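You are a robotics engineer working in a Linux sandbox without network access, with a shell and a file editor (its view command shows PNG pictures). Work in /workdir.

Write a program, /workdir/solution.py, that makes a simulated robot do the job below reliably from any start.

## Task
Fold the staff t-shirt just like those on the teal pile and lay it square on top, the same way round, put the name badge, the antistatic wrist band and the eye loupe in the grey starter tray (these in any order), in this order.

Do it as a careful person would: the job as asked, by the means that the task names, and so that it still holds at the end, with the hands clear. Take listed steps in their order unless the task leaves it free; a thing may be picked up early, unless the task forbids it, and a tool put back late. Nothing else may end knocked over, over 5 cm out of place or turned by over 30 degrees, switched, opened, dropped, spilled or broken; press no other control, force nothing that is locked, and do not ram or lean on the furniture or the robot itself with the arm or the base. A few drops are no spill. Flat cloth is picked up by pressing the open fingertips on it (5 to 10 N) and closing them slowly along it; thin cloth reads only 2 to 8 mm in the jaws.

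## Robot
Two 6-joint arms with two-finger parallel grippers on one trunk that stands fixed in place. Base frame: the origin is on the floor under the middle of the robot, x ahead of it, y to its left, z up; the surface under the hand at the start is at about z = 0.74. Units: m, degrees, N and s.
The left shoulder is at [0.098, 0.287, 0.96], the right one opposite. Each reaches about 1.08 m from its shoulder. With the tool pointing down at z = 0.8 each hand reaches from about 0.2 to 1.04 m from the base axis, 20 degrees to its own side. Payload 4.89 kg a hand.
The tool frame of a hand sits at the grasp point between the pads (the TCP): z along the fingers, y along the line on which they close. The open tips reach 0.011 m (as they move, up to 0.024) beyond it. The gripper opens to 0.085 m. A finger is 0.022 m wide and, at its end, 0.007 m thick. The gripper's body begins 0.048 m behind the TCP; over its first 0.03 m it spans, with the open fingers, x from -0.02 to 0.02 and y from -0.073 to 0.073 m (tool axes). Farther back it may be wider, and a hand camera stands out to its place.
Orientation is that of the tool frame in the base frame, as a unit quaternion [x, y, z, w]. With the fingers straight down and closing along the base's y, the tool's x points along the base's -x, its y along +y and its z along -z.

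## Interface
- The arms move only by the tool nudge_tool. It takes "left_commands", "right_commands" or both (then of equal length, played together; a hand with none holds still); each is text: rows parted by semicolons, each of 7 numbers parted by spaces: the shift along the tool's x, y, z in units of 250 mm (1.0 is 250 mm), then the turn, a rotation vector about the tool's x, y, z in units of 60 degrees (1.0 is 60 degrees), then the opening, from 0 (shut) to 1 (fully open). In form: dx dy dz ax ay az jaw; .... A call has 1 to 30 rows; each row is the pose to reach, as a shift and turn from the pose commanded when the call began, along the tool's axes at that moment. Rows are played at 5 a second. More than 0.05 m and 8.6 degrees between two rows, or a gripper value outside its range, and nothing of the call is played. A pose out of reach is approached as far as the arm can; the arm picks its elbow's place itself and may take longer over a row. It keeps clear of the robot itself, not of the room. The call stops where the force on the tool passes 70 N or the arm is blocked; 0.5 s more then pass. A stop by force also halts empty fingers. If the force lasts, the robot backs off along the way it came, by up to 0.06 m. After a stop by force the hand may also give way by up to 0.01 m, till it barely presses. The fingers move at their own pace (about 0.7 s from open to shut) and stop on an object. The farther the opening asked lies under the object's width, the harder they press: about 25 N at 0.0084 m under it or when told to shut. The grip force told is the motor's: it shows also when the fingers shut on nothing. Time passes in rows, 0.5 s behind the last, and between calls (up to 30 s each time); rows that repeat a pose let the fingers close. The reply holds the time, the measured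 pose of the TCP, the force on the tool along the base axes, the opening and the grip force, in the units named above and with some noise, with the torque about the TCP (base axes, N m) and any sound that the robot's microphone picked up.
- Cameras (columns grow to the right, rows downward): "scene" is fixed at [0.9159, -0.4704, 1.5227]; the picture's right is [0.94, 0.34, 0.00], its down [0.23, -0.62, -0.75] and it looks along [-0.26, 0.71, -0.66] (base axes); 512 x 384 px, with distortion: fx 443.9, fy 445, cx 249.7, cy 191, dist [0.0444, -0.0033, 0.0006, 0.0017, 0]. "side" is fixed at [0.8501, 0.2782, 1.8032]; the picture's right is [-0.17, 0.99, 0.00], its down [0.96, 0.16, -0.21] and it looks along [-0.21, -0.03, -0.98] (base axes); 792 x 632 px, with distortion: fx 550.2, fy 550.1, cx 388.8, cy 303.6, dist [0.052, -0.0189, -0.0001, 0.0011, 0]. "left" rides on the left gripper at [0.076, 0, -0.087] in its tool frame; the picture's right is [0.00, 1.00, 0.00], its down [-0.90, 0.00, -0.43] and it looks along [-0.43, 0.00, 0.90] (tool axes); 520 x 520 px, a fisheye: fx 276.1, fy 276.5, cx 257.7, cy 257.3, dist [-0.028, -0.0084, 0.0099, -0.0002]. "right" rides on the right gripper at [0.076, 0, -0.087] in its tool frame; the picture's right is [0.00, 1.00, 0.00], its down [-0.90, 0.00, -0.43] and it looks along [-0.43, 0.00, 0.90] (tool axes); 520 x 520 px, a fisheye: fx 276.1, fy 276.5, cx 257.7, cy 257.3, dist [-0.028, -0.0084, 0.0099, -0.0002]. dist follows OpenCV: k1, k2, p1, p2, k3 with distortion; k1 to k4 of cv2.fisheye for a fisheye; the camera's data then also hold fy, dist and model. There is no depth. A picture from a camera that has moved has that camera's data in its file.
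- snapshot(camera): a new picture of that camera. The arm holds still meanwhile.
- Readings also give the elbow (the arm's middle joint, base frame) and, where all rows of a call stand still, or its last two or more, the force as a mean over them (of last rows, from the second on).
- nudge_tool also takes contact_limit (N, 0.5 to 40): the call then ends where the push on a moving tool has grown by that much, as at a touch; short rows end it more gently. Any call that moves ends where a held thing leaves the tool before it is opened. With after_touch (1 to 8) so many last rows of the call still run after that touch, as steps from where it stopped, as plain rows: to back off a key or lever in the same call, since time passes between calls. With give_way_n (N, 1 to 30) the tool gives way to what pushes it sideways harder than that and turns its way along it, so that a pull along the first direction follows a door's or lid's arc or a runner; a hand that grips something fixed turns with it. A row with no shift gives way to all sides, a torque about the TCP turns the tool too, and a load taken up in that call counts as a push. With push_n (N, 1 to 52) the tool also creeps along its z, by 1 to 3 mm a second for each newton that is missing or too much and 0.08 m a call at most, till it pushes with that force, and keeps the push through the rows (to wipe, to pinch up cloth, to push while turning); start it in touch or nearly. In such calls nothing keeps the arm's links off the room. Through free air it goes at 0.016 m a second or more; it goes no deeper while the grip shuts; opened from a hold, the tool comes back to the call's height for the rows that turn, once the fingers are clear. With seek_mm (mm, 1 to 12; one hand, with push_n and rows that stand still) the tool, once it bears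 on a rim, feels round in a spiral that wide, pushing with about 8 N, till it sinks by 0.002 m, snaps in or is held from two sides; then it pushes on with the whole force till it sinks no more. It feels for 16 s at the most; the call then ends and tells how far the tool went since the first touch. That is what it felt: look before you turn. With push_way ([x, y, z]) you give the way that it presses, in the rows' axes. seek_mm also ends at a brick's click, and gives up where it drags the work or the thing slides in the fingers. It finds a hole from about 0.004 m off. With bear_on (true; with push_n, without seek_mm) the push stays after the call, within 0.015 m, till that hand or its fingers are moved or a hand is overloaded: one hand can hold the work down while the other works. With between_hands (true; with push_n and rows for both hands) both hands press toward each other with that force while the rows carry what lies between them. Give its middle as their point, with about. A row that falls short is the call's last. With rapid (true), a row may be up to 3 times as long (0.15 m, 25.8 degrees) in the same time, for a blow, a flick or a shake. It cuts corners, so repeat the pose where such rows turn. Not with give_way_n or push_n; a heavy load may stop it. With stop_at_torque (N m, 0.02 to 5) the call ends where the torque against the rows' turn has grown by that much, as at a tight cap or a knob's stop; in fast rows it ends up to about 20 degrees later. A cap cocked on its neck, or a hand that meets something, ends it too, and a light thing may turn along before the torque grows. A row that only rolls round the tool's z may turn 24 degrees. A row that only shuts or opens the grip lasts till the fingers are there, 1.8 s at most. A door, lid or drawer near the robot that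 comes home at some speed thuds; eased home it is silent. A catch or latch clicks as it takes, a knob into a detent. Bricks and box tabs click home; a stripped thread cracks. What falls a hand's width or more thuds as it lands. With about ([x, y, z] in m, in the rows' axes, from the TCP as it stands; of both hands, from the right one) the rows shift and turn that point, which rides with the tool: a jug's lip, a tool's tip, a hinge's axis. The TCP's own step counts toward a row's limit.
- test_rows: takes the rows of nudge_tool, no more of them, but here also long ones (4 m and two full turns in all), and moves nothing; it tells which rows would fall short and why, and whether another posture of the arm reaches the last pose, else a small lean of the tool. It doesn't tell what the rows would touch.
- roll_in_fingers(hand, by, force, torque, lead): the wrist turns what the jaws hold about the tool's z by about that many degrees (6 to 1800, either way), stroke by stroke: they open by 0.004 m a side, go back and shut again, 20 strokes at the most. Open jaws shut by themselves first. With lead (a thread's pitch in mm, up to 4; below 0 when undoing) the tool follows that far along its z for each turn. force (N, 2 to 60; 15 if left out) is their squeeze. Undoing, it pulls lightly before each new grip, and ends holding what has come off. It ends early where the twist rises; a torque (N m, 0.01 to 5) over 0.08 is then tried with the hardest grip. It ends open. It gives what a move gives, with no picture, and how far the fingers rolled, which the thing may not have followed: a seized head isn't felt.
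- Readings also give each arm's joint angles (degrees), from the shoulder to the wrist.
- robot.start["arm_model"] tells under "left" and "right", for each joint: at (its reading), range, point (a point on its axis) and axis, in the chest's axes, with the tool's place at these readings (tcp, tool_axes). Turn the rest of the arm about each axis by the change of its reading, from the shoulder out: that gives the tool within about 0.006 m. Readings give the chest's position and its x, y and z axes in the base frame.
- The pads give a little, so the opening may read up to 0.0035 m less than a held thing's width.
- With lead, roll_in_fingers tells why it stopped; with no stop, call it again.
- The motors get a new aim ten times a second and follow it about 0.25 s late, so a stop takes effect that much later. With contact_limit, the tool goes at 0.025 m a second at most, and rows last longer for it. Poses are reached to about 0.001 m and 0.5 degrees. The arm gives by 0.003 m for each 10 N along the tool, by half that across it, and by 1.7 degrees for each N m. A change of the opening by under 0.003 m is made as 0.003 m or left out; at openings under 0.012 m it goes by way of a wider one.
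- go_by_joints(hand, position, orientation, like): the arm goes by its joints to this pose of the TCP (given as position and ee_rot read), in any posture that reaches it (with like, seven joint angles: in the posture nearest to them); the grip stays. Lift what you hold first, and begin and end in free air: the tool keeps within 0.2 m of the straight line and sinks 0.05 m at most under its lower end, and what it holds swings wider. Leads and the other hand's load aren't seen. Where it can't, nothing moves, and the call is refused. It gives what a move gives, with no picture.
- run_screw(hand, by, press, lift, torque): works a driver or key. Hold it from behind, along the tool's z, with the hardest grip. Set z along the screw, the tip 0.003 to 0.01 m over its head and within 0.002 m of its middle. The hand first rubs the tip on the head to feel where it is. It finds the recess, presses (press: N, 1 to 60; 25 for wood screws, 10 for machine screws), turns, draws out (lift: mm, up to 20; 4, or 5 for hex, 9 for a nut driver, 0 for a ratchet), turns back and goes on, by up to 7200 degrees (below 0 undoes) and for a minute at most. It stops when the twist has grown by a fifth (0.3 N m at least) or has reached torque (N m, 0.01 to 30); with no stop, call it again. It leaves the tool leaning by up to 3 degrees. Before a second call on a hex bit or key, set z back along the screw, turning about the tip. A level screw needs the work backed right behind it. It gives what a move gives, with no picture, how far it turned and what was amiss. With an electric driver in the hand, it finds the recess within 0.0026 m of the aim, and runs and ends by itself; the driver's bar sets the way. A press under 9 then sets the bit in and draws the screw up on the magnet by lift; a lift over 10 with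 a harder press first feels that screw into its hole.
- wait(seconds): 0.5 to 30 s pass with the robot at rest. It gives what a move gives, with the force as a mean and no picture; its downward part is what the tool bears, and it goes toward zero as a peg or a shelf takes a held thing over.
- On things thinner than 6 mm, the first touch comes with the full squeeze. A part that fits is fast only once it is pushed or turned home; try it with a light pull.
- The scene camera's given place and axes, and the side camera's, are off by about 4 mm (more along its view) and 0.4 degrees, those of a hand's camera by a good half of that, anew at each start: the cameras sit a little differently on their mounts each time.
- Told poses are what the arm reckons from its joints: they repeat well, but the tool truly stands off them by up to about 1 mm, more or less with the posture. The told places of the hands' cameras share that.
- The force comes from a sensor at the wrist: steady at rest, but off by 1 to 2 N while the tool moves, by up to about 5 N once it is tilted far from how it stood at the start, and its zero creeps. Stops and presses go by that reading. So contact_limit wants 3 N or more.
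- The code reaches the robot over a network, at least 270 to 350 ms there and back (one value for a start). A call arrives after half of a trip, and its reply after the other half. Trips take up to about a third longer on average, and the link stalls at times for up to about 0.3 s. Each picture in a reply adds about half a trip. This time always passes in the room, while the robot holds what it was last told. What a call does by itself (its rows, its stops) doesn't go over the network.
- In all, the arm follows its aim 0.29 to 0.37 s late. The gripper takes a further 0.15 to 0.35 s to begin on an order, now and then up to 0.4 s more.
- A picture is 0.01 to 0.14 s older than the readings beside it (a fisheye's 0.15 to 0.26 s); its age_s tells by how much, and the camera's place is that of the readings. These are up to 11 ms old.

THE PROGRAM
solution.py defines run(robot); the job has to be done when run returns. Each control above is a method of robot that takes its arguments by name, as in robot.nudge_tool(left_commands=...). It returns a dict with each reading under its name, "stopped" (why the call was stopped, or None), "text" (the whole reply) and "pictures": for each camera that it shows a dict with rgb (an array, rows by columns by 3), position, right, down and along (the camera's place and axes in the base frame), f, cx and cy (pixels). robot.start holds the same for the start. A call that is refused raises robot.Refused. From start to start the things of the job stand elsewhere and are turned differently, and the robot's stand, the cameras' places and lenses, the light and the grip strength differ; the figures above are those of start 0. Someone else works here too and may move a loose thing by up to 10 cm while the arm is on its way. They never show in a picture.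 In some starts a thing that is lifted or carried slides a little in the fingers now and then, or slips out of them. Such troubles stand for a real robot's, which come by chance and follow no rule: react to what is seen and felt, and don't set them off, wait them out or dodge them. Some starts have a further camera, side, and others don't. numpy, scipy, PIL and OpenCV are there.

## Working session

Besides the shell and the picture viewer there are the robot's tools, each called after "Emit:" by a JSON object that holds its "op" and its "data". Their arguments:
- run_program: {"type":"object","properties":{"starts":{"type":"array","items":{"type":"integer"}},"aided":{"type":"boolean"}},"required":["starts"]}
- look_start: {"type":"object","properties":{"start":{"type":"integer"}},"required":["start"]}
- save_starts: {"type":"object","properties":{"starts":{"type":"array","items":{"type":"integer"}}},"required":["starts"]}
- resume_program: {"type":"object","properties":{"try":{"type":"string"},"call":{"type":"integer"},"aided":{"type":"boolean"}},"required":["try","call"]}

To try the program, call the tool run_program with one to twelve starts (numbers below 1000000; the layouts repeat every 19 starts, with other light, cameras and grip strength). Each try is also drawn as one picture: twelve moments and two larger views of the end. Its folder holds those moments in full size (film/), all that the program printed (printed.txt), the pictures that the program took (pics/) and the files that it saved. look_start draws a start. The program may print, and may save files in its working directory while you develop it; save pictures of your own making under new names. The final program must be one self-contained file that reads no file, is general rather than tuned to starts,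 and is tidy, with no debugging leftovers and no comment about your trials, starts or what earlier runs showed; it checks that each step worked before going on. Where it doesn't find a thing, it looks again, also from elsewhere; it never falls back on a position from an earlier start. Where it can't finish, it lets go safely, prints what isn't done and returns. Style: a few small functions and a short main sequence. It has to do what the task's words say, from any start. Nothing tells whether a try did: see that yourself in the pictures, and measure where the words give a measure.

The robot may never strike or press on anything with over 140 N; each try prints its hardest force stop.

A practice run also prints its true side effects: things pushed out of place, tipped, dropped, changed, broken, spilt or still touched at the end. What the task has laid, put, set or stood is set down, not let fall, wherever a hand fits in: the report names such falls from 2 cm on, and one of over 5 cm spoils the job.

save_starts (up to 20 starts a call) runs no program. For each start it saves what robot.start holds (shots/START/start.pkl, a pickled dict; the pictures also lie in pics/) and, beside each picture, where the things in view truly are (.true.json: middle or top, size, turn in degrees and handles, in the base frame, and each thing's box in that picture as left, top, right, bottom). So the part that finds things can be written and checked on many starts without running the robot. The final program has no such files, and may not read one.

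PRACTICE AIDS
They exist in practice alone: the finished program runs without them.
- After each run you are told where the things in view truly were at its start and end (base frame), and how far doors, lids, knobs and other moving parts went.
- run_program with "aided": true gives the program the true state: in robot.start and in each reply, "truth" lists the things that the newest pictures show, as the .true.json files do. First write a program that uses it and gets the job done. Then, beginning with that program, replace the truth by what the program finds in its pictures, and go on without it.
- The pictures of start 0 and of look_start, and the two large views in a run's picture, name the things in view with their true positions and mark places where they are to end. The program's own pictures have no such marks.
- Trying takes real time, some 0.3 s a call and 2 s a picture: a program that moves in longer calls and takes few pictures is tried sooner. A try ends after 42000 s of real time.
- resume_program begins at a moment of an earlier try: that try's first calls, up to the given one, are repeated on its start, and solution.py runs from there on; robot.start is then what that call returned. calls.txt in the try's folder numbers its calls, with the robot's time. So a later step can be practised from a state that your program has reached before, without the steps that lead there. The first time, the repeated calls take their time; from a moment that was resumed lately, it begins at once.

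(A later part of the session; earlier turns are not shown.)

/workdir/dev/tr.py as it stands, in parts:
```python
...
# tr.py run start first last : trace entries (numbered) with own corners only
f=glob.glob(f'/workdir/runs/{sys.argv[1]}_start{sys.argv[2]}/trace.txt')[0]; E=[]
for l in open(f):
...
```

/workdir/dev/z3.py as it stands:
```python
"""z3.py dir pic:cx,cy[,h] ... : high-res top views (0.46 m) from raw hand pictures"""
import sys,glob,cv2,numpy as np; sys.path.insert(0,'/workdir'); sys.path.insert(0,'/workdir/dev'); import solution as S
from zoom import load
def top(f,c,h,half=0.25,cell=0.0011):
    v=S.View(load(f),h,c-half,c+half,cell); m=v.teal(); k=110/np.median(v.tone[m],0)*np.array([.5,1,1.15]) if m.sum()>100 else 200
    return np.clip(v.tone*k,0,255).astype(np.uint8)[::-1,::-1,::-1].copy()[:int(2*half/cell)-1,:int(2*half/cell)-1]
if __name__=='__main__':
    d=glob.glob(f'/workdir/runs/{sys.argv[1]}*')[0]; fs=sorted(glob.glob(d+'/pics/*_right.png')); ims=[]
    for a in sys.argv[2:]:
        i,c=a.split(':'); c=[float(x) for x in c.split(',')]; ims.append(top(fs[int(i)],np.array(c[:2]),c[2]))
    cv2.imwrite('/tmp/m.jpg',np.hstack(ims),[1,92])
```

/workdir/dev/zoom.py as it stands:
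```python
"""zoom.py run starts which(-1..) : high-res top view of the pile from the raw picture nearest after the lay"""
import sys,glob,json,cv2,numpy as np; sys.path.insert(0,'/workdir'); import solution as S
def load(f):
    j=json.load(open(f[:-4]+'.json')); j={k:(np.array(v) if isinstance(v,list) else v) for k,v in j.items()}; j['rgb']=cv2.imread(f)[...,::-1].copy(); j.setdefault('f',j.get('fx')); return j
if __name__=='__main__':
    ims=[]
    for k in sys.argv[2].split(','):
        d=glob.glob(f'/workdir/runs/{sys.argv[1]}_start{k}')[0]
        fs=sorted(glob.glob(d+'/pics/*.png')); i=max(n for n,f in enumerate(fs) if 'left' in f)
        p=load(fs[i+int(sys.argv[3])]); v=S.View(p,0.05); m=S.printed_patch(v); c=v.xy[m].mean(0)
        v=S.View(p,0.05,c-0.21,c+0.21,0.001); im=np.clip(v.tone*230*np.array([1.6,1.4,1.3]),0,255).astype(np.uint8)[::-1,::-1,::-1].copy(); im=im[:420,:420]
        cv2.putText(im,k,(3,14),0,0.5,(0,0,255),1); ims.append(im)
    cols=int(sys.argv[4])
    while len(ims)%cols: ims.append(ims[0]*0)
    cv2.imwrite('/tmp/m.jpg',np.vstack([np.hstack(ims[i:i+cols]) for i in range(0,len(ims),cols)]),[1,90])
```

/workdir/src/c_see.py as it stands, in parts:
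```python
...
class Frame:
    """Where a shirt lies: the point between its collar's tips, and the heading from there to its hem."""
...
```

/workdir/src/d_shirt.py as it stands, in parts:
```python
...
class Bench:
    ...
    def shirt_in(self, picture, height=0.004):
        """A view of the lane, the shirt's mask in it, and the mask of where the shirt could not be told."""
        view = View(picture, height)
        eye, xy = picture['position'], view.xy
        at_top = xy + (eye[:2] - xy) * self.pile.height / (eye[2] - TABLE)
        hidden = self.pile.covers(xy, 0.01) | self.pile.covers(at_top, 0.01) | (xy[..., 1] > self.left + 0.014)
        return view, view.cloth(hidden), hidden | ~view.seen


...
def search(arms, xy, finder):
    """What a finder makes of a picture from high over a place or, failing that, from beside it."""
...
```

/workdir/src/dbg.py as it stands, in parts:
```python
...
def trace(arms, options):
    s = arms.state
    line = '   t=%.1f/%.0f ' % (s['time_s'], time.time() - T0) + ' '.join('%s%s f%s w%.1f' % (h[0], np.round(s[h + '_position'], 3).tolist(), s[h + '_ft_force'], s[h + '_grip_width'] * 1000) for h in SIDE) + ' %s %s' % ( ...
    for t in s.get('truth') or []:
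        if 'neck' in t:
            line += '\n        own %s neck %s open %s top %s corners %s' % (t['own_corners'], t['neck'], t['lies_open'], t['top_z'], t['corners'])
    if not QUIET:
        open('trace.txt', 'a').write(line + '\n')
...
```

View /tmp/m.jpg

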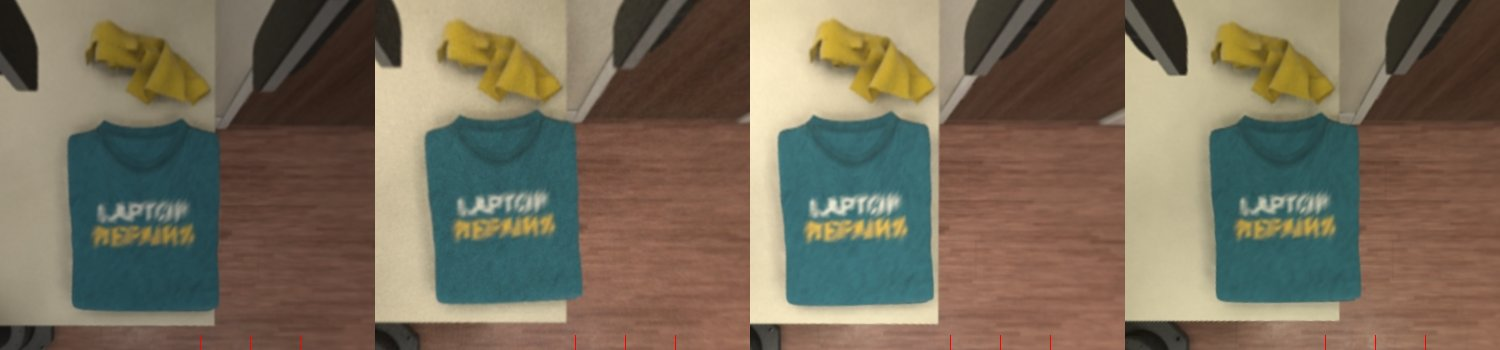

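```bash
cd /workdir; for k in 532 574 577 583 590; do echo == $k; grep -A0 "^# PILE" runs/042_start$k/trace.txt | cut -c1-100; awk '/^# PILE (past|laid|home)/{print prev} /^        own/{prev=$0}' runs/042_start$k/trace.txt | sed 's/, /,/g; s/^ *//'; done; python3 - <<'EOF'
import json,glob
for f in glob.glob('/workdir/shots/0/pics/*side.true.json')+glob.glob('/workdir/shots/0/pics/*scene.true.json'):
    for t in json.load(open(f))['things']:
        if 'shirt' in t['name'] or 'pile' in t['name']: print(t)
    break
EOF
cat > dev/z4.py <<'EOF'
"""z4.py run tag k... : high-res top views of the pile at a report"""
import sys,glob,cv2,numpy as np; sys.path.insert(0,'/workdir'); sys.path.insert(0,'/workdir/dev'); import solution as S
from zoom import load
from z3 import top
def reports(d):
    out=[]; last=None
    P=[(f,load(f)) for f in sorted(glob.glob(d+'/pics/*_right.png'))]
    for l in open(d+'/trace.txt'):
        if l.startswith('   t='): last=np.array(eval(l.split(' r')[1].split(' f')[0])); 
        if l.startswith('# PILE'):
            w=l.replace('[','').replace(']','').replace(',','').split(); out.append((w[2],np.array(w[3:5],float),float(w[5]),np.array(w[6:8],float),float(w[8]),last))
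    res=[]; i=0
    for tag,o,dn,sz,h,last in out:
        while np.linalg.norm(P[i][1]['position']-last-[-0.061,0,0.098])>0.02: i+=1
        res.append((tag,P[i][0],S.Frame(o,dn),sz,h)); i+=1
    return res
if __name__=='__main__':
    ims=[]
    for k in sys.argv[3:]:
        for tag,f,fr,sz,h in reports(glob.glob(f'/workdir/runs/{sys.argv[1]}_start{k}')[0]):
            if tag in sys.argv[2].split(','):
                im=top(f,fr.origin,h+0.02,0.25,0.0014); cv2.putText(im,k+' '+tag,(3,14),0,0.5,(0,0,255),1); ims.append(im)
    while len(ims)%4: ims.append(ims[0]*0)
    cv2.imwrite('/tmp/m.jpg',np.vstack([np.hstack(ims[i:i+4]) for i in range(0,len(ims),4)]),[1,90])
EOF
python3 dev/z4.py 042 home 532 574 577 583 590 595
```

```text
== 532
# PILE past [0.534, -0.432] 182.0 [0.28, 0.352] 0.038
--
# PILE laid [0.534, -0.432] 182.0 [0.28, 0.352] 0.038
--
# PILE home [0.674, -0.641] 180.333 [0.28, 0.352] 0.038
own [[0.74,-0.392,0.755],[0.722,-0.483,0.769],[0.613,-0.386,0.787],[0.619,-0.48,0.799]] neck [0.734,-0.427,0.752] open 0.24 top 0.829 corners [[0.757,-0.543,0.783],[0.733,-0.298,0.75],[0.447,-0.307,0.792],[0.473,-0.583,0.802]]
own [[0.679,-0.391,0.799],[0.666,-0.489,0.787],[0.542,-0.393,0.787],[0.529,-0.479,0.801]] neck [0.648,-0.43,0.787] open 0.28 top 0.829 corners [[0.69,-0.556,0.791],[0.68,-0.295,0.78],[0.357,-0.311,0.798],[0.371,-0.588,0.797]]
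own [[0.833,-0.599,0.799],[0.818,-0.696,0.787],[0.694,-0.596,0.786],[0.68,-0.683,0.799]] neck [0.8,-0.636,0.785] open 0.28 top 0.825 corners [[0.84,-0.767,0.784],[0.837,-0.499,0.777],[0.513,-0.511,0.799],[0.522,-0.789,0.795]]
== 574
# PILE past [0.547, -0.351] 182.0 [0.286, 0.356] 0.039
--
# PILE laid [0.547, -0.351] 182.0 [0.286, 0.356] 0.039
--
# PILE home [0.542, -0.63] 180.333 [0.286, 0.356] 0.039
own [[0.797,-0.31,0.748],[0.768,-0.39,0.757],[0.677,-0.297,0.793],[0.683,-0.384,0.796]] neck [0.803,-0.342,0.751] open 0.25 top 0.826 corners [[0.819,-0.464,0.743],[0.806,-0.23,0.753],[0.523,-0.212,0.789],[0.525,-0.489,0.791]]
own [[0.703,-0.314,0.791],[0.673,-0.403,0.796],[0.571,-0.306,0.792],[0.57,-0.389,0.798]] neck [0.697,-0.357,0.785] open 0.27 top 0.827 corners [[0.706,-0.48,0.785],[0.713,-0.22,0.783],[0.404,-0.211,0.791],[0.387,-0.493,0.789]]
own [[0.699,-0.595,0.791],[0.666,-0.684,0.796],[0.568,-0.583,0.792],[0.564,-0.666,0.798]] neck [0.692,-0.638,0.785] open 0.27 top 0.827 corners [[0.712,-0.502,0.783],[0.404,-0.482,0.792],[0.378,-0.763,0.789],[0.696,-0.762,0.785]]
== 577
# PILE past [0.593, -0.388] 179.667 [0.28, 0.352] 0.038
--
# PILE laid [0.593, -0.388] 179.667 [0.28, 0.352] 0.038
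--
# PILE home [0.712, -0.63] 179.667 [0.28, 0.352] 0.038
own [[0.83,-0.318,0.742],[0.824,-0.5,0.75],[0.719,-0.35,0.791],[0.708,-0.419,0.791]] neck [0.821,-0.409,0.745] open 0.23 top 0.826 corners [[0.842,-0.509,0.769],[0.832,-0.26,0.751],[0.537,-0.269,0.802],[0.56,-0.525,0.793]]
own [[0.736,-0.298,0.786],[0.75,-0.501,0.791],[0.615,-0.347,0.789],[0.6,-0.411,0.794]] neck [0.728,-0.391,0.786] open 0.27 top 0.825 corners [[0.748,-0.526,0.783],[0.723,-0.229,0.787],[0.425,-0.264,0.798],[0.438,-0.523,0.784]]
own [[0.864,-0.544,0.786],[0.873,-0.747,0.79],[0.742,-0.591,0.789],[0.725,-0.655,0.794]] neck [0.853,-0.636,0.786] open 0.27 top 0.825 corners [[0.871,-0.772,0.783],[0.851,-0.472,0.788],[0.554,-0.504,0.798],[0.561,-0.763,0.783]]
== 583
# PILE past [0.461, -0.371] 177.0 [0.284, 0.356] 0.037
--
# PILE laid [0.461, -0.371] 177.0 [0.284, 0.356] 0.037
--
# PILE home [0.443, -0.631] 175.0 [0.284, 0.356] 0.037
own [[0.73,-0.318,0.75],[0.679,-0.41,0.754],[0.608,-0.344,0.786],[0.586,-0.429,0.796]] neck [0.713,-0.377,0.742] open 0.24 top 0.834 corners [[0.723,-0.492,0.757],[0.712,-0.25,0.744],[0.44,-0.251,0.789],[0.412,-0.52,0.79]]
own [[0.618,-0.309,0.792],[0.57,-0.411,0.788],[0.489,-0.338,0.786],[0.461,-0.424,0.797]] neck [0.605,-0.38,0.785] open 0.26 top 0.823 corners [[0.585,-0.52,0.797],[0.609,-0.241,0.792],[0.3,-0.246,0.794],[0.289,-0.519,0.788]]
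own [[0.604,-0.57,0.792],[0.552,-0.671,0.788],[0.474,-0.594,0.786],[0.442,-0.679,0.798]] neck [0.589,-0.64,0.785] open 0.26 top 0.823 corners [[0.596,-0.501,0.792],[0.288,-0.497,0.793],[0.268,-0.77,0.788],[0.564,-0.78,0.795]]
== 590
# PILE past [0.644, -0.378] 179.333 [0.28, 0.352] 0.039
--
# PILE laid [0.644, -0.378] 179.333 [0.28, 0.352] 0.039
--
# PILE home [0.625, -0.635] 177.0 [0.28, 0.352] 0.039
own [[0.888,-0.355,0.753],[0.834,-0.462,0.778],[0.741,-0.372,0.784],[0.733,-0.447,0.79]] neck [0.865,-0.373,0.749] open 0.25 top 0.823 corners [[0.867,-0.508,0.754],[0.885,-0.254,0.743],[0.586,-0.251,0.802],[0.591,-0.531,0.795]]
own [[0.799,-0.346,0.794],[0.734,-0.462,0.795],[0.642,-0.368,0.784],[0.627,-0.444,0.792]] neck [0.77,-0.374,0.792] open 0.27 top 0.819 corners [[0.78,-0.506,0.786],[0.802,-0.248,0.79],[0.479,-0.25,0.783],[0.473,-0.526,0.798]]
own [[0.793,-0.603,0.794],[0.724,-0.716,0.795],[0.635,-0.619,0.784],[0.617,-0.694,0.792]] neck [0.762,-0.629,0.792] open 0.27 top 0.818 corners [[0.799,-0.505,0.789],[0.476,-0.495,0.783],[0.46,-0.771,0.797],[0.767,-0.762,0.786]]
{'name': 'teal staff t-shirt', 'centre': [0.64, -0.113, 0.784], 'corners': [[0.743, -0.194, 0.75], [0.709, -0.042, 0.801], [0.555, -0.035, 0.743], [0.564, -0.255, 0.747]], 'top_z': 0.884, 'own_corners': [[0.545, -0.114, 0.744], [0.652, -0.095, 0.742], [0.55, -0.235, 0.752], [0.575, -0.048, 0.741]], 'lies_open': 0.12, 'neck': [0.748, -0.153, 0.744], 'box': [145, 222, 263, 331]}Traceback (most recent call last):
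  File "/workdir/dev/z4.py", line 20, in <module>
    for tag,f,fr,sz,h in reports(glob.glob(f'/workdir/runs/{sys.argv[1]}_start{k}')[0]):
                         ~~~~~~~^^^^^^^^^^^^^^^^^^^^^^^^^^^^^^^^^^^^^^^^^^^^^^^^^^^^^^^
  File "/workdir/dev/z4.py", line 14, in reports
    while np.linalg.norm(P[i][1]['position']-last-[-0.061,0,0.098])>0.02: i+=1
                         ~^^^
IndexError: list index out of range
```

View /tmp/m.jpg

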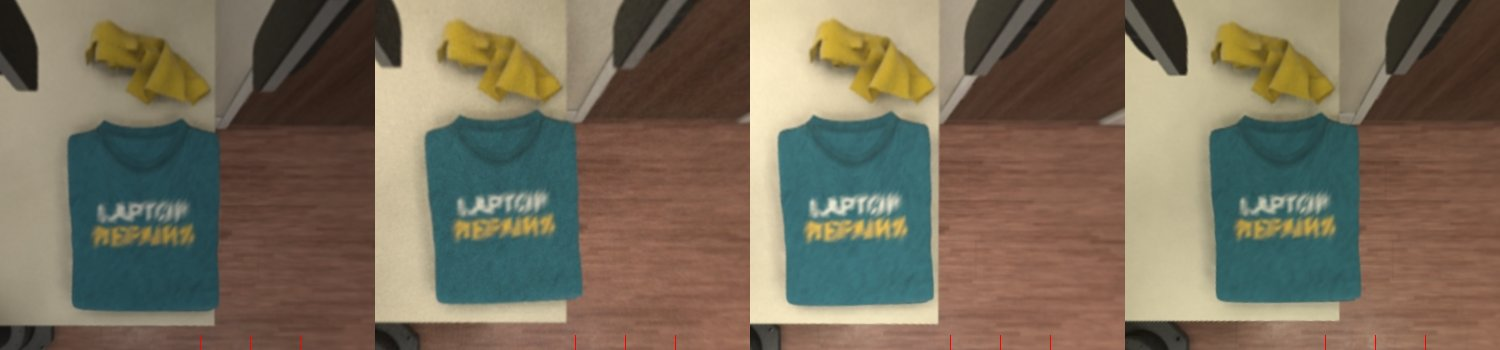

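```bash
cd /workdir; sed -i "s/while np.linalg.norm(P\[i\]\[1\]\['position'\]-last-\[-0.061,0,0.098\])>0.02: i+=1/while abs(np.linalg.norm(P[i][1]['position']-last)-0.1155)>0.0015 or abs(P[i][1]['position'][1]-last[1])>0.03: i+=1/" dev/z4.py; python3 dev/z4.py 042 laid,home 532 574 577 583 590 595
```

```text
(no output)
```

View /tmp/m.jpg

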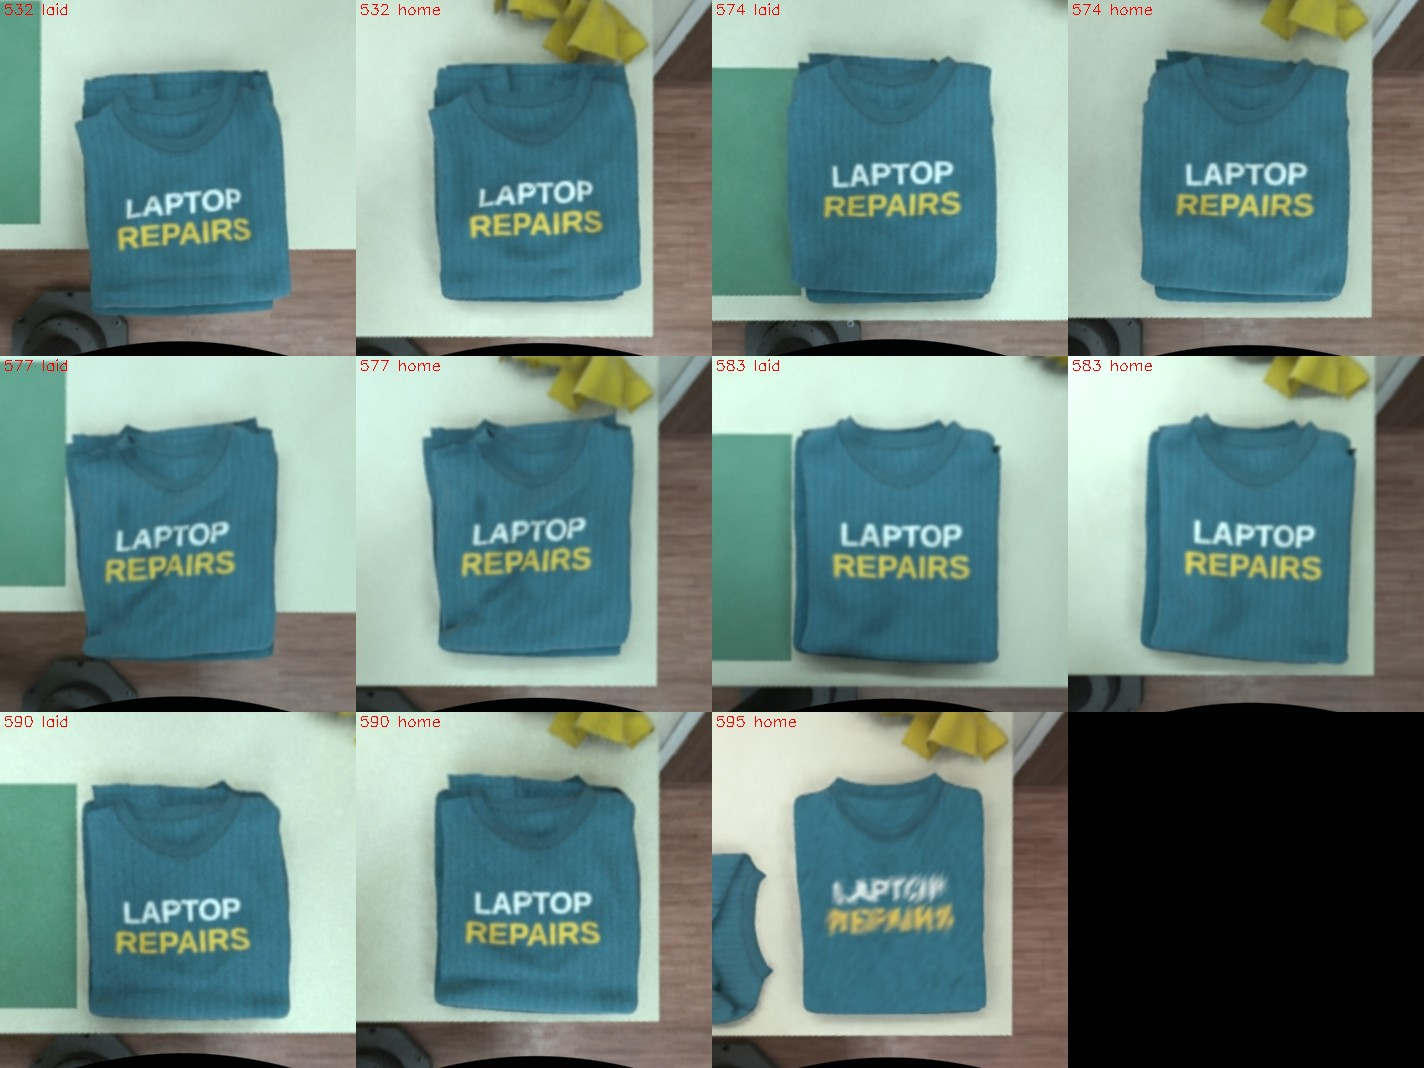

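```bash
cd /workdir; cat > dev/len.py <<'EOF'
import sys,glob,re,numpy as np
def entries(d):
    E=[]
    for l in open(d+'/trace.txt'):
        if l.startswith('   t='):
            m=re.search(r't=([\d.]+).* l\[(.*?)\] f.*? w([\d.]+) r\[(.*?)\] f.*? w([\d.]+)',l)
            E.append(dict(t=float(m[1]),l=np.array(eval(m[2])),r=np.array(eval(m[4])),w=(float(m[3]),float(m[5])),push='push_n' in l,tag=''))
        elif l.startswith('        own'):
            m=re.search(r'own (.*) neck (.*) open (.*) top (.*) corners (.*)',l); E[-1].update(own=np.array(eval(m[1])),neck=np.array(eval(m[2])),top=float(m[4]),c=np.array(eval(m[5])))
        elif l.startswith('# PILE'): E[-1]['tag']=l.split()[2]
    return E
if __name__=='__main__':
  for k in sys.argv[2:]:
    E=entries(glob.glob(f'/workdir/runs/{sys.argv[1]}_start{k}')[0]); tags=[i for i,e in enumerate(E) if e['tag']=='past']
    i=tags[-1] if tags else 7; print('==',k)
    for e in E[i-6:i+6]:
        if 'c' not in e: continue
        c=e['c'][np.argsort(np.linalg.norm(e['c']-e['neck'],axis=1))]; f=c[2:].mean(0); s=c[:2].mean(0); tip=(e['l']+e['r'])/2-[0,0,0.024]; d=lambda a,b:round(float(np.linalg.norm(a-b)),3)
        print(e['t'],e['tag'] or ('push' if e['push'] else ''),e['w'],'neck-fold',d(e['neck'],f),'hem-fold',[d(h,f) for h in e['own'][:2]],'tip-fold',d(tip,f),'tip-neck',d(tip,e['neck']),'cuff-fold',d(e['own'][2:].mean(0),f),'fold z',f[2].round(3),'top',e['top'])
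EOF
python3 dev/len.py 042 532 583 590 574; python3 dev/len.py 039 487; grep -h "folded teal" -m1 -A12 shots/0/pics/*scene.true.json | head -5 | cut -c1-200;  python3 - <<'EOF'
import json,glob
for f in sorted(glob.glob('/workdir/shots/*/pics/*.true.json')):
    T=[t for t in json.load(open(f))['things'] if 'folded' in t['name'] or 'pile' in t['name']]
    if T: print(f,T); break
EOF
```

```text
== 532
271.6  (79.9, 79.9) neck-fold 0.342 hem-fold [0.298, 0.285] tip-fold 0.296 tip-neck 0.049 cuff-fold 0.207 fold z 0.751 top 0.779
274.7 push (7.8, 4.1) neck-fold 0.331 hem-fold [0.296, 0.281] tip-fold 0.261 tip-neck 0.07 cuff-fold 0.205 fold z 0.751 top 0.782
279.1  (5.9, 3.7) neck-fold 0.24 hem-fold [0.262, 0.233] tip-fold 0.236 tip-neck 0.067 cuff-fold 0.147 fold z 0.879 top 1.135
285.4  (5.9, 3.3) neck-fold 0.252 hem-fold [0.283, 0.249] tip-fold 0.258 tip-neck 0.072 cuff-fold 0.161 fold z 0.862 top 1.137
291.0  (6.3, 3.3) neck-fold 0.237 hem-fold [0.282, 0.26] tip-fold 0.254 tip-neck 0.052 cuff-fold 0.154 fold z 0.799 top 0.848
294.5  (51.4, 51.1) neck-fold 0.278 hem-fold [0.288, 0.266] tip-fold 0.308 tip-neck 0.117 cuff-fold 0.157 fold z 0.797 top 0.829
299.9 past (51.4, 85.1) neck-fold 0.278 hem-fold [0.288, 0.266] tip-fold 0.487 tip-neck 0.554 cuff-fold 0.157 fold z 0.797 top 0.829
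305.3  (51.4, 51.1) neck-fold 0.279 hem-fold [0.289, 0.267] tip-fold 0.028 tip-neck 0.254 cuff-fold 0.157 fold z 0.795 top 0.828
312.4 push (4.8, 8.1) neck-fold 0.266 hem-fold [0.275, 0.254] tip-fold 0.016 tip-neck 0.254 cuff-fold 0.141 fold z 0.798 top 0.821
315.6  (4.4, 6.7) neck-fold 0.277 hem-fold [0.313, 0.298] tip-fold 0.022 tip-neck 0.261 cuff-fold 0.164 fold z 0.798 top 0.83
318.8  (42.5, 42.9) neck-fold 0.285 hem-fold [0.32, 0.305] tip-fold 0.086 tip-neck 0.279 cuff-fold 0.172 fold z 0.798 top 0.829
324.1 laid (42.5, 85.1) neck-fold 0.285 hem-fold [0.32, 0.305] tip-fold 0.506 tip-neck 0.502 cuff-fold 0.172 fold z 0.798 top 0.829
== 583
248.4  (80.0, 80.0) neck-fold 0.344 hem-fold [0.314, 0.278] tip-fold 0.292 tip-neck 0.054 cuff-fold 0.209 fold z 0.749 top 0.784
252.7 push (6.8, 6.8) neck-fold 0.322 hem-fold [0.306, 0.27] tip-fold 0.255 tip-neck 0.067 cuff-fold 0.207 fold z 0.749 top 0.784
257.0  (6.5, 6.5) neck-fold 0.262 hem-fold [0.313, 0.259] tip-fold 0.255 tip-neck 0.065 cuff-fold 0.179 fold z 0.852 top 1.15
263.6  (6.5, 6.5) neck-fold 0.253 hem-fold [0.312, 0.257] tip-fold 0.256 tip-neck 0.063 cuff-fold 0.169 fold z 0.858 top 1.15
269.2  (6.5, 6.5) neck-fold 0.22 hem-fold [0.247, 0.252] tip-fold 0.246 tip-neck 0.049 cuff-fold 0.17 fold z 0.79 top 0.835
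272.2  (38.4, 38.4) neck-fold 0.291 hem-fold [0.314, 0.257] tip-fold 0.27 tip-neck 0.127 cuff-fold 0.171 fold z 0.79 top 0.834
277.6 past (38.4, 85.1) neck-fold 0.291 hem-fold [0.314, 0.257] tip-fold 0.469 tip-neck 0.554 cuff-fold 0.171 fold z 0.79 top 0.834
282.6  (51.7, 51.1) neck-fold 0.291 hem-fold [0.314, 0.257] tip-fold 0.022 tip-neck 0.283 cuff-fold 0.172 fold z 0.787 top 0.833
295.0 push (8.0, 7.2) neck-fold 0.287 hem-fold [0.31, 0.252] tip-fold 0.019 tip-neck 0.281 cuff-fold 0.167 fold z 0.784 top 0.825
298.4  (4.4, 6.8) neck-fold 0.302 hem-fold [0.322, 0.269] tip-fold 0.025 tip-neck 0.29 cuff-fold 0.171 fold z 0.796 top 0.825
301.5  (42.4, 42.8) neck-fold 0.311 hem-fold [0.332, 0.277] tip-fold 0.093 tip-neck 0.301 cuff-fold 0.181 fold z 0.791 top 0.823
306.7 laid (42.4, 85.1) neck-fold 0.311 hem-fold [0.332, 0.277] tip-fold 0.495 tip-neck 0.488 cuff-fold 0.181 fold z 0.791 top 0.823
== 590
265.4  (80.9, 80.3) neck-fold 0.333 hem-fold [0.305, 0.279] tip-fold 0.298 tip-neck 0.038 cuff-fold 0.2 fold z 0.752 top 0.777
268.4 push (3.5, 3.5) neck-fold 0.306 hem-fold [0.299, 0.27] tip-fold 0.266 tip-neck 0.044 cuff-fold 0.2 fold z 0.75 top 0.782
272.8  (3.5, 3.5) neck-fold 0.287 hem-fold [0.302, 0.247] tip-fold 0.262 tip-neck 0.034 cuff-fold 0.155 fold z 0.858 top 1.155
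279.1  (3.5, 3.2) neck-fold 0.284 hem-fold [0.298, 0.245] tip-fold 0.264 tip-neck 0.039 cuff-fold 0.15 fold z 0.86 top 1.152
284.7  (3.5, 3.2) neck-fold 0.246 hem-fold [0.24, 0.255] tip-fold 0.258 tip-neck 0.033 cuff-fold 0.15 fold z 0.801 top 0.829
287.9  (38.3, 38.0) neck-fold 0.281 hem-fold [0.305, 0.256] tip-fold 0.27 tip-neck 0.109 cuff-fold 0.15 fold z 0.798 top 0.823
293.3 past (38.3, 84.7) neck-fold 0.281 hem-fold [0.305, 0.256] tip-fold 0.465 tip-neck 0.576 cuff-fold 0.15 fold z 0.798 top 0.823
298.8  (51.6, 50.8) neck-fold 0.282 hem-fold [0.305, 0.257] tip-fold 0.022 tip-neck 0.264 cuff-fold 0.151 fold z 0.798 top 0.82
304.9 push (6.1, 6.7) neck-fold 0.264 hem-fold [0.292, 0.245] tip-fold 0.012 tip-neck 0.258 cuff-fold 0.139 fold z 0.786 top 0.817
308.1  (5.2, 6.7) neck-fold 0.285 hem-fold [0.316, 0.26] tip-fold 0.02 tip-neck 0.272 cuff-fold 0.15 fold z 0.794 top 0.825
311.1  (43.2, 42.9) neck-fold 0.294 hem-fold [0.326, 0.268] tip-fold 0.093 tip-neck 0.288 cuff-fold 0.16 fold z 0.79 top 0.819
316.4 laid (43.2, 84.7) neck-fold 0.294 hem-fold [0.326, 0.268] tip-fold 0.473 tip-neck 0.503 cuff-fold 0.16 fold z 0.79 top 0.819
== 574
238.4  (80.0, 80.0) neck-fold 0.34 hem-fold [0.282, 0.28] tip-fold 0.284 tip-neck 0.057 cuff-fold 0.205 fold z 0.75 top 0.791
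242.0 push (6.0, 4.4) neck-fold 0.329 hem-fold [0.284, 0.272] tip-fold 0.247 tip-neck 0.083 cuff-fold 0.205 fold z 0.752 top 0.788
246.3  (5.5, 4.4) neck-fold 0.256 hem-fold [0.257, 0.264] tip-fold 0.254 tip-neck 0.089 cuff-fold 0.169 fold z 0.857 top 1.136
252.6  (5.5, 3.9) neck-fold 0.246 hem-fold [0.25, 0.262] tip-fold 0.259 tip-neck 0.085 cuff-fold 0.163 fold z 0.857 top 1.136
258.1  (5.5, 3.9) neck-fold 0.195 hem-fold [0.235, 0.25] tip-fold 0.239 tip-neck 0.066 cuff-fold 0.156 fold z 0.79 top 0.852
261.3  (38.4, 38.0) neck-fold 0.282 hem-fold [0.279, 0.249] tip-fold 0.26 tip-neck 0.121 cuff-fold 0.156 fold z 0.79 top 0.826
266.6 past (38.4, 84.9) neck-fold 0.282 hem-fold [0.279, 0.249] tip-fold 0.45 tip-neck 0.557 cuff-fold 0.156 fold z 0.79 top 0.826
271.8  (51.5, 50.8) neck-fold 0.283 hem-fold [0.28, 0.25] tip-fold 0.01 tip-neck 0.285 cuff-fold 0.157 fold z 0.788 top 0.825
281.6 push (0.0, 6.4) neck-fold 0.288 hem-fold [0.281, 0.253] tip-fold 0.006 tip-neck 0.285 cuff-fold 0.159 fold z 0.784 top 0.817
283.6  (63.9, 6.4) neck-fold 0.282 hem-fold [0.276, 0.248] tip-fold 0.005 tip-neck 0.282 cuff-fold 0.153 fold z 0.789 top 0.824
292.2 push (2.3, 6.4) neck-fold 0.286 hem-fold [0.281, 0.253] tip-fold 0.007 tip-neck 0.281 cuff-fold 0.157 fold z 0.784 top 0.817
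295.6  (2.1, 2.1) neck-fold 0.307 hem-fold [0.316, 0.287] tip-fold 0.011 tip-neck 0.298 cuff-fold 0.18 fold z 0.79 top 0.828
== 487
264.8  (79.9, 80.5) neck-fold 0.349 hem-fold [0.293, 0.307] tip-fold 0.295 tip-neck 0.056 cuff-fold 0.217 fold z 0.752 top 0.784
270.5 push (5.9, 7.2) neck-fold 0.327 hem-fold [0.291, 0.294] tip-fold 0.276 tip-neck 0.053 cuff-fold 0.216 fold z 0.753 top 0.781
275.0  (5.6, 6.5) neck-fold 0.262 hem-fold [0.273, 0.283] tip-fold 0.259 tip-neck 0.052 cuff-fold 0.17 fold z 0.85 top 1.129
281.3  (5.2, 6.5) neck-fold 0.259 hem-fold [0.271, 0.293] tip-fold 0.261 tip-neck 0.051 cuff-fold 0.165 fold z 0.853 top 1.132
286.8  (5.6, 6.8) neck-fold 0.248 hem-fold [0.281, 0.278] tip-fold 0.257 tip-neck 0.04 cuff-fold 0.178 fold z 0.796 top 0.842
290.3  (51.1, 51.1) neck-fold 0.296 hem-fold [0.279, 0.301] tip-fold 0.302 tip-neck 0.132 cuff-fold 0.179 fold z 0.795 top 0.822
295.7  (51.1, 85.1) neck-fold 0.296 hem-fold [0.279, 0.301] tip-fold 0.45 tip-neck 0.566 cuff-fold 0.179 fold z 0.795 top 0.822
300.9  (51.1, 51.1) neck-fold 0.295 hem-fold [0.279, 0.301] tip-fold 0.024 tip-neck 0.274 cuff-fold 0.179 fold z 0.794 top 0.821
310.2 push (4.3, 7.2) neck-fold 0.28 hem-fold [0.266, 0.284] tip-fold 0.017 tip-neck 0.271 cuff-fold 0.164 fold z 0.782 top 0.817
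313.1  (4.3, 6.8) neck-fold 0.298 hem-fold [0.291, 0.307] tip-fold 0.021 tip-neck 0.287 cuff-fold 0.174 fold z 0.788 top 0.827
316.4  (42.5, 42.8) neck-fold 0.311 hem-fold [0.304, 0.32] tip-fold 0.099 tip-neck 0.317 cuff-fold 0.188 fold z 0.793 top 0.826
321.5  (42.5, 85.1) neck-fold 0.311 hem-fold [0.304, 0.32] tip-fold 0.463 tip-neck 0.495 cuff-fold 0.188 fold z 0.793 top 0.826
```

```bash
cd /workdir; grep -rl "folded teal" --include=*.json --include=*.txt . 2>/dev/null | head -5; for f in $(grep -rl "folded teal" --include=*.json . | head -2); do python3 -c "
import json,sys
for t in json.load(open('$f'))['things']:
    if 'folded' in t['name']: print('$f',t)"; done; grep -rh "folded teal" --include=printed.txt --include=trace.txt runs | head -3 | cut -c1-700; for r in 025 026 027 028 029 030 031 032 033 034 038; do echo "$r: $(grep -h '^V = ' runs/${r}_start487/solution.py) | $(tr '\n' '|' < runs/${r}_start487/printed.txt | cut -c1-200)"; done
```

```text
./runs/003_start0/printed.txt
[{'name': 'teal staff t-shirt', 'centre': [0.64, -0.113, 0.784], 'corners': [[0.743, -0.194, 0.75], [0.709, -0.042, 0.801], [0.555, -0.035, 0.743], [0.564, -0.255, 0.747]], 'top_z': 0.884, 'own_corners': [[0.545, -0.114, 0.744], [0.652, -0.095, 0.742], [0.55, -0.235, 0.752], [0.575, -0.048, 0.741]], 'lies_open': 0.12, 'neck': [0.748, -0.153, 0.744]}, {'name': 'name badge', 'centre': [0.488, 0.315, 0.748], 'size': [0.07, 0.024, 0.016], 'yaw': 110.0, 'tilt': 0, 'foot_top_z': [0.74, 0.756]}, {'name': 'grey starter tray inside', 'top': [0.738, 0.256, 0.744], 'size': [0.19, 0.13], 'yaw': -106.0}, {'name': 'antistatic wrist band', 'centre': [0.578, 0.315, 0.749], 'size': [0.056, 0.06, 0.019], 'yaw
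dict_keys(['stopped', 'text', 'taken', 'truth', 'pictures']) taken [{'name': 'teal staff t-shirt', 'centre': [0.64, -0.113, 0.784], 'corners': [[0.743, -0.194, 0.75], [0.709, -0.042, 0.801], [0.555, -0.035, 0.743], [0.564, -0.255, 0.747]], 'top_z': 0.884, 'own_corners': [[0.545, -0.114, 0.744], [0.652, -0.095, 0.742], [0.55, -0.235, 0.752], [0.575, -0.048, 0.741]], 'lies_open': 0.12, 'neck': [0.748, -0.153, 0.744]}, {'name': 'name badge', 'centre': [0.488, 0.315, 0.748], 'size': [0.07, 0.024, 0.016], 'yaw': 110.0, 'tilt': 0, 'foot_top_z': [0.74, 0.756]}, {'name': 'grey starter tray inside', 'top': [0.738, 0.256, 0.744], 'size': [0.19, 0.13], 'yaw': -106.0}, {'name': 'antistatic wrist band', 
025: V = {} | [0.73, -0.146] 180.138 [0.669, 0.362]|aside 99 w [0.052, 0.084] l 0.204 skew 0.003 out 0.011|pinch 0.0 41.2|Traceback (most recent call last):|  File "<frozen runpy>", line 203, in _run_module_as_main
026: V = {} | [0.644, -0.338] 181.333 [0.284, 0.356]|aside 91 w [0.287, 0.28] l 0.37 skew -0.005 out 0.008|pinch 8.8 7.2|hanging 0.003 lying 0|{'left': np.float64(-88.66666666666666), 'right': np.float64(-88.666666
027: V = {} | , approached as far as the arm can: row 10 (row 10: joint 3 at its end (1 is at the shoulder); short by 0.012 m and 0.0 degrees)|r|Traceback (most recent call last):|  File "<frozen runpy>", line 203,
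028: V = {} | laid over [0.005, 0.037] [0.046, -0.001] print [0.01, -0.013] -16|
029: V = {} | laid over [0.001, 0.011] [0.011, -0.002] print [0.023, 0.009] 2|
030: V = {} | laid over [-0.001, -0.013] [0.011, -0.002] print [0.011, 0.023] -4|
031: V = dict(level=0.008) | print 448 0.015 [0.018, 0.035]|print 314 0.024 [0.016, 0.014]|print 407 0.026 [0.015, 0.014]|laid over [-0.001, 0.006] [0.011, -0.001] print [0.018, 0.012] 1|
032: V = dict(level=0.008) | print 276 0.018 [0.015, 0.007]|print 405 0.021 [0.01, 0.008]|print 229 0.001 [0.012, 0.005]|
033: V = dict(level=0.008) | print 407 0.016 [0.007, 0.009]|print 280 0.009 [0.001, -0.009]|
034: V = dict() | aside 91 w [0.286, 0.28] l 0.37 skew -0.005 out 0.008|pinch 7.2 7.6|laid over [0.035, 0.017] [0.037, 0.024] print|
038: V = dict(drop=0, short=0.055, gap=0.075, bite=0.055) | strip 88 w [0.265, 0.269] l 0.673 skew -0.0 out 0.01|shoulders [[-0.11, 0.029], [0.111, 0.032]]|pinch 5.6 4.0|double -92 w [0.312, 0.292] l 0.349 skew -0.006 out 0.017|slid [-0.012, 0.007] 183.0|slid 
```

```bash
cd /workdir; python3 - <<'EOF'
import sys,glob,cv2,numpy as np; sys.path.insert(0,'/workdir'); sys.path.insert(0,'/workdir/dev')
ims=[]
for r in '025 026 027 028 029 030 031 032 033 034 038 039'.split():
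    fs=sorted(glob.glob(f'runs/{r}_start487/v*.png'))
    if not fs: continue
    im=cv2.imread(fs[-1]); a=int((1.35-0.98)/0.002); im=im[a:a+290,int((0.62+0.1)/0.002):int((0.62+0.6)/0.002)].copy(); cv2.putText(im,r+fs[-1].split('/')[-1],(3,14),0,0.5,(0,0,255),1); ims.append(im)
while len(ims)%6: ims.append(ims[0]*0)
cv2.imwrite('/tmp/m.jpg',np.vstack([np.hstack(ims[i:i+6]) for i in range(0,len(ims),6)]),[1,88])
EOF
```

```text
(no output)
```

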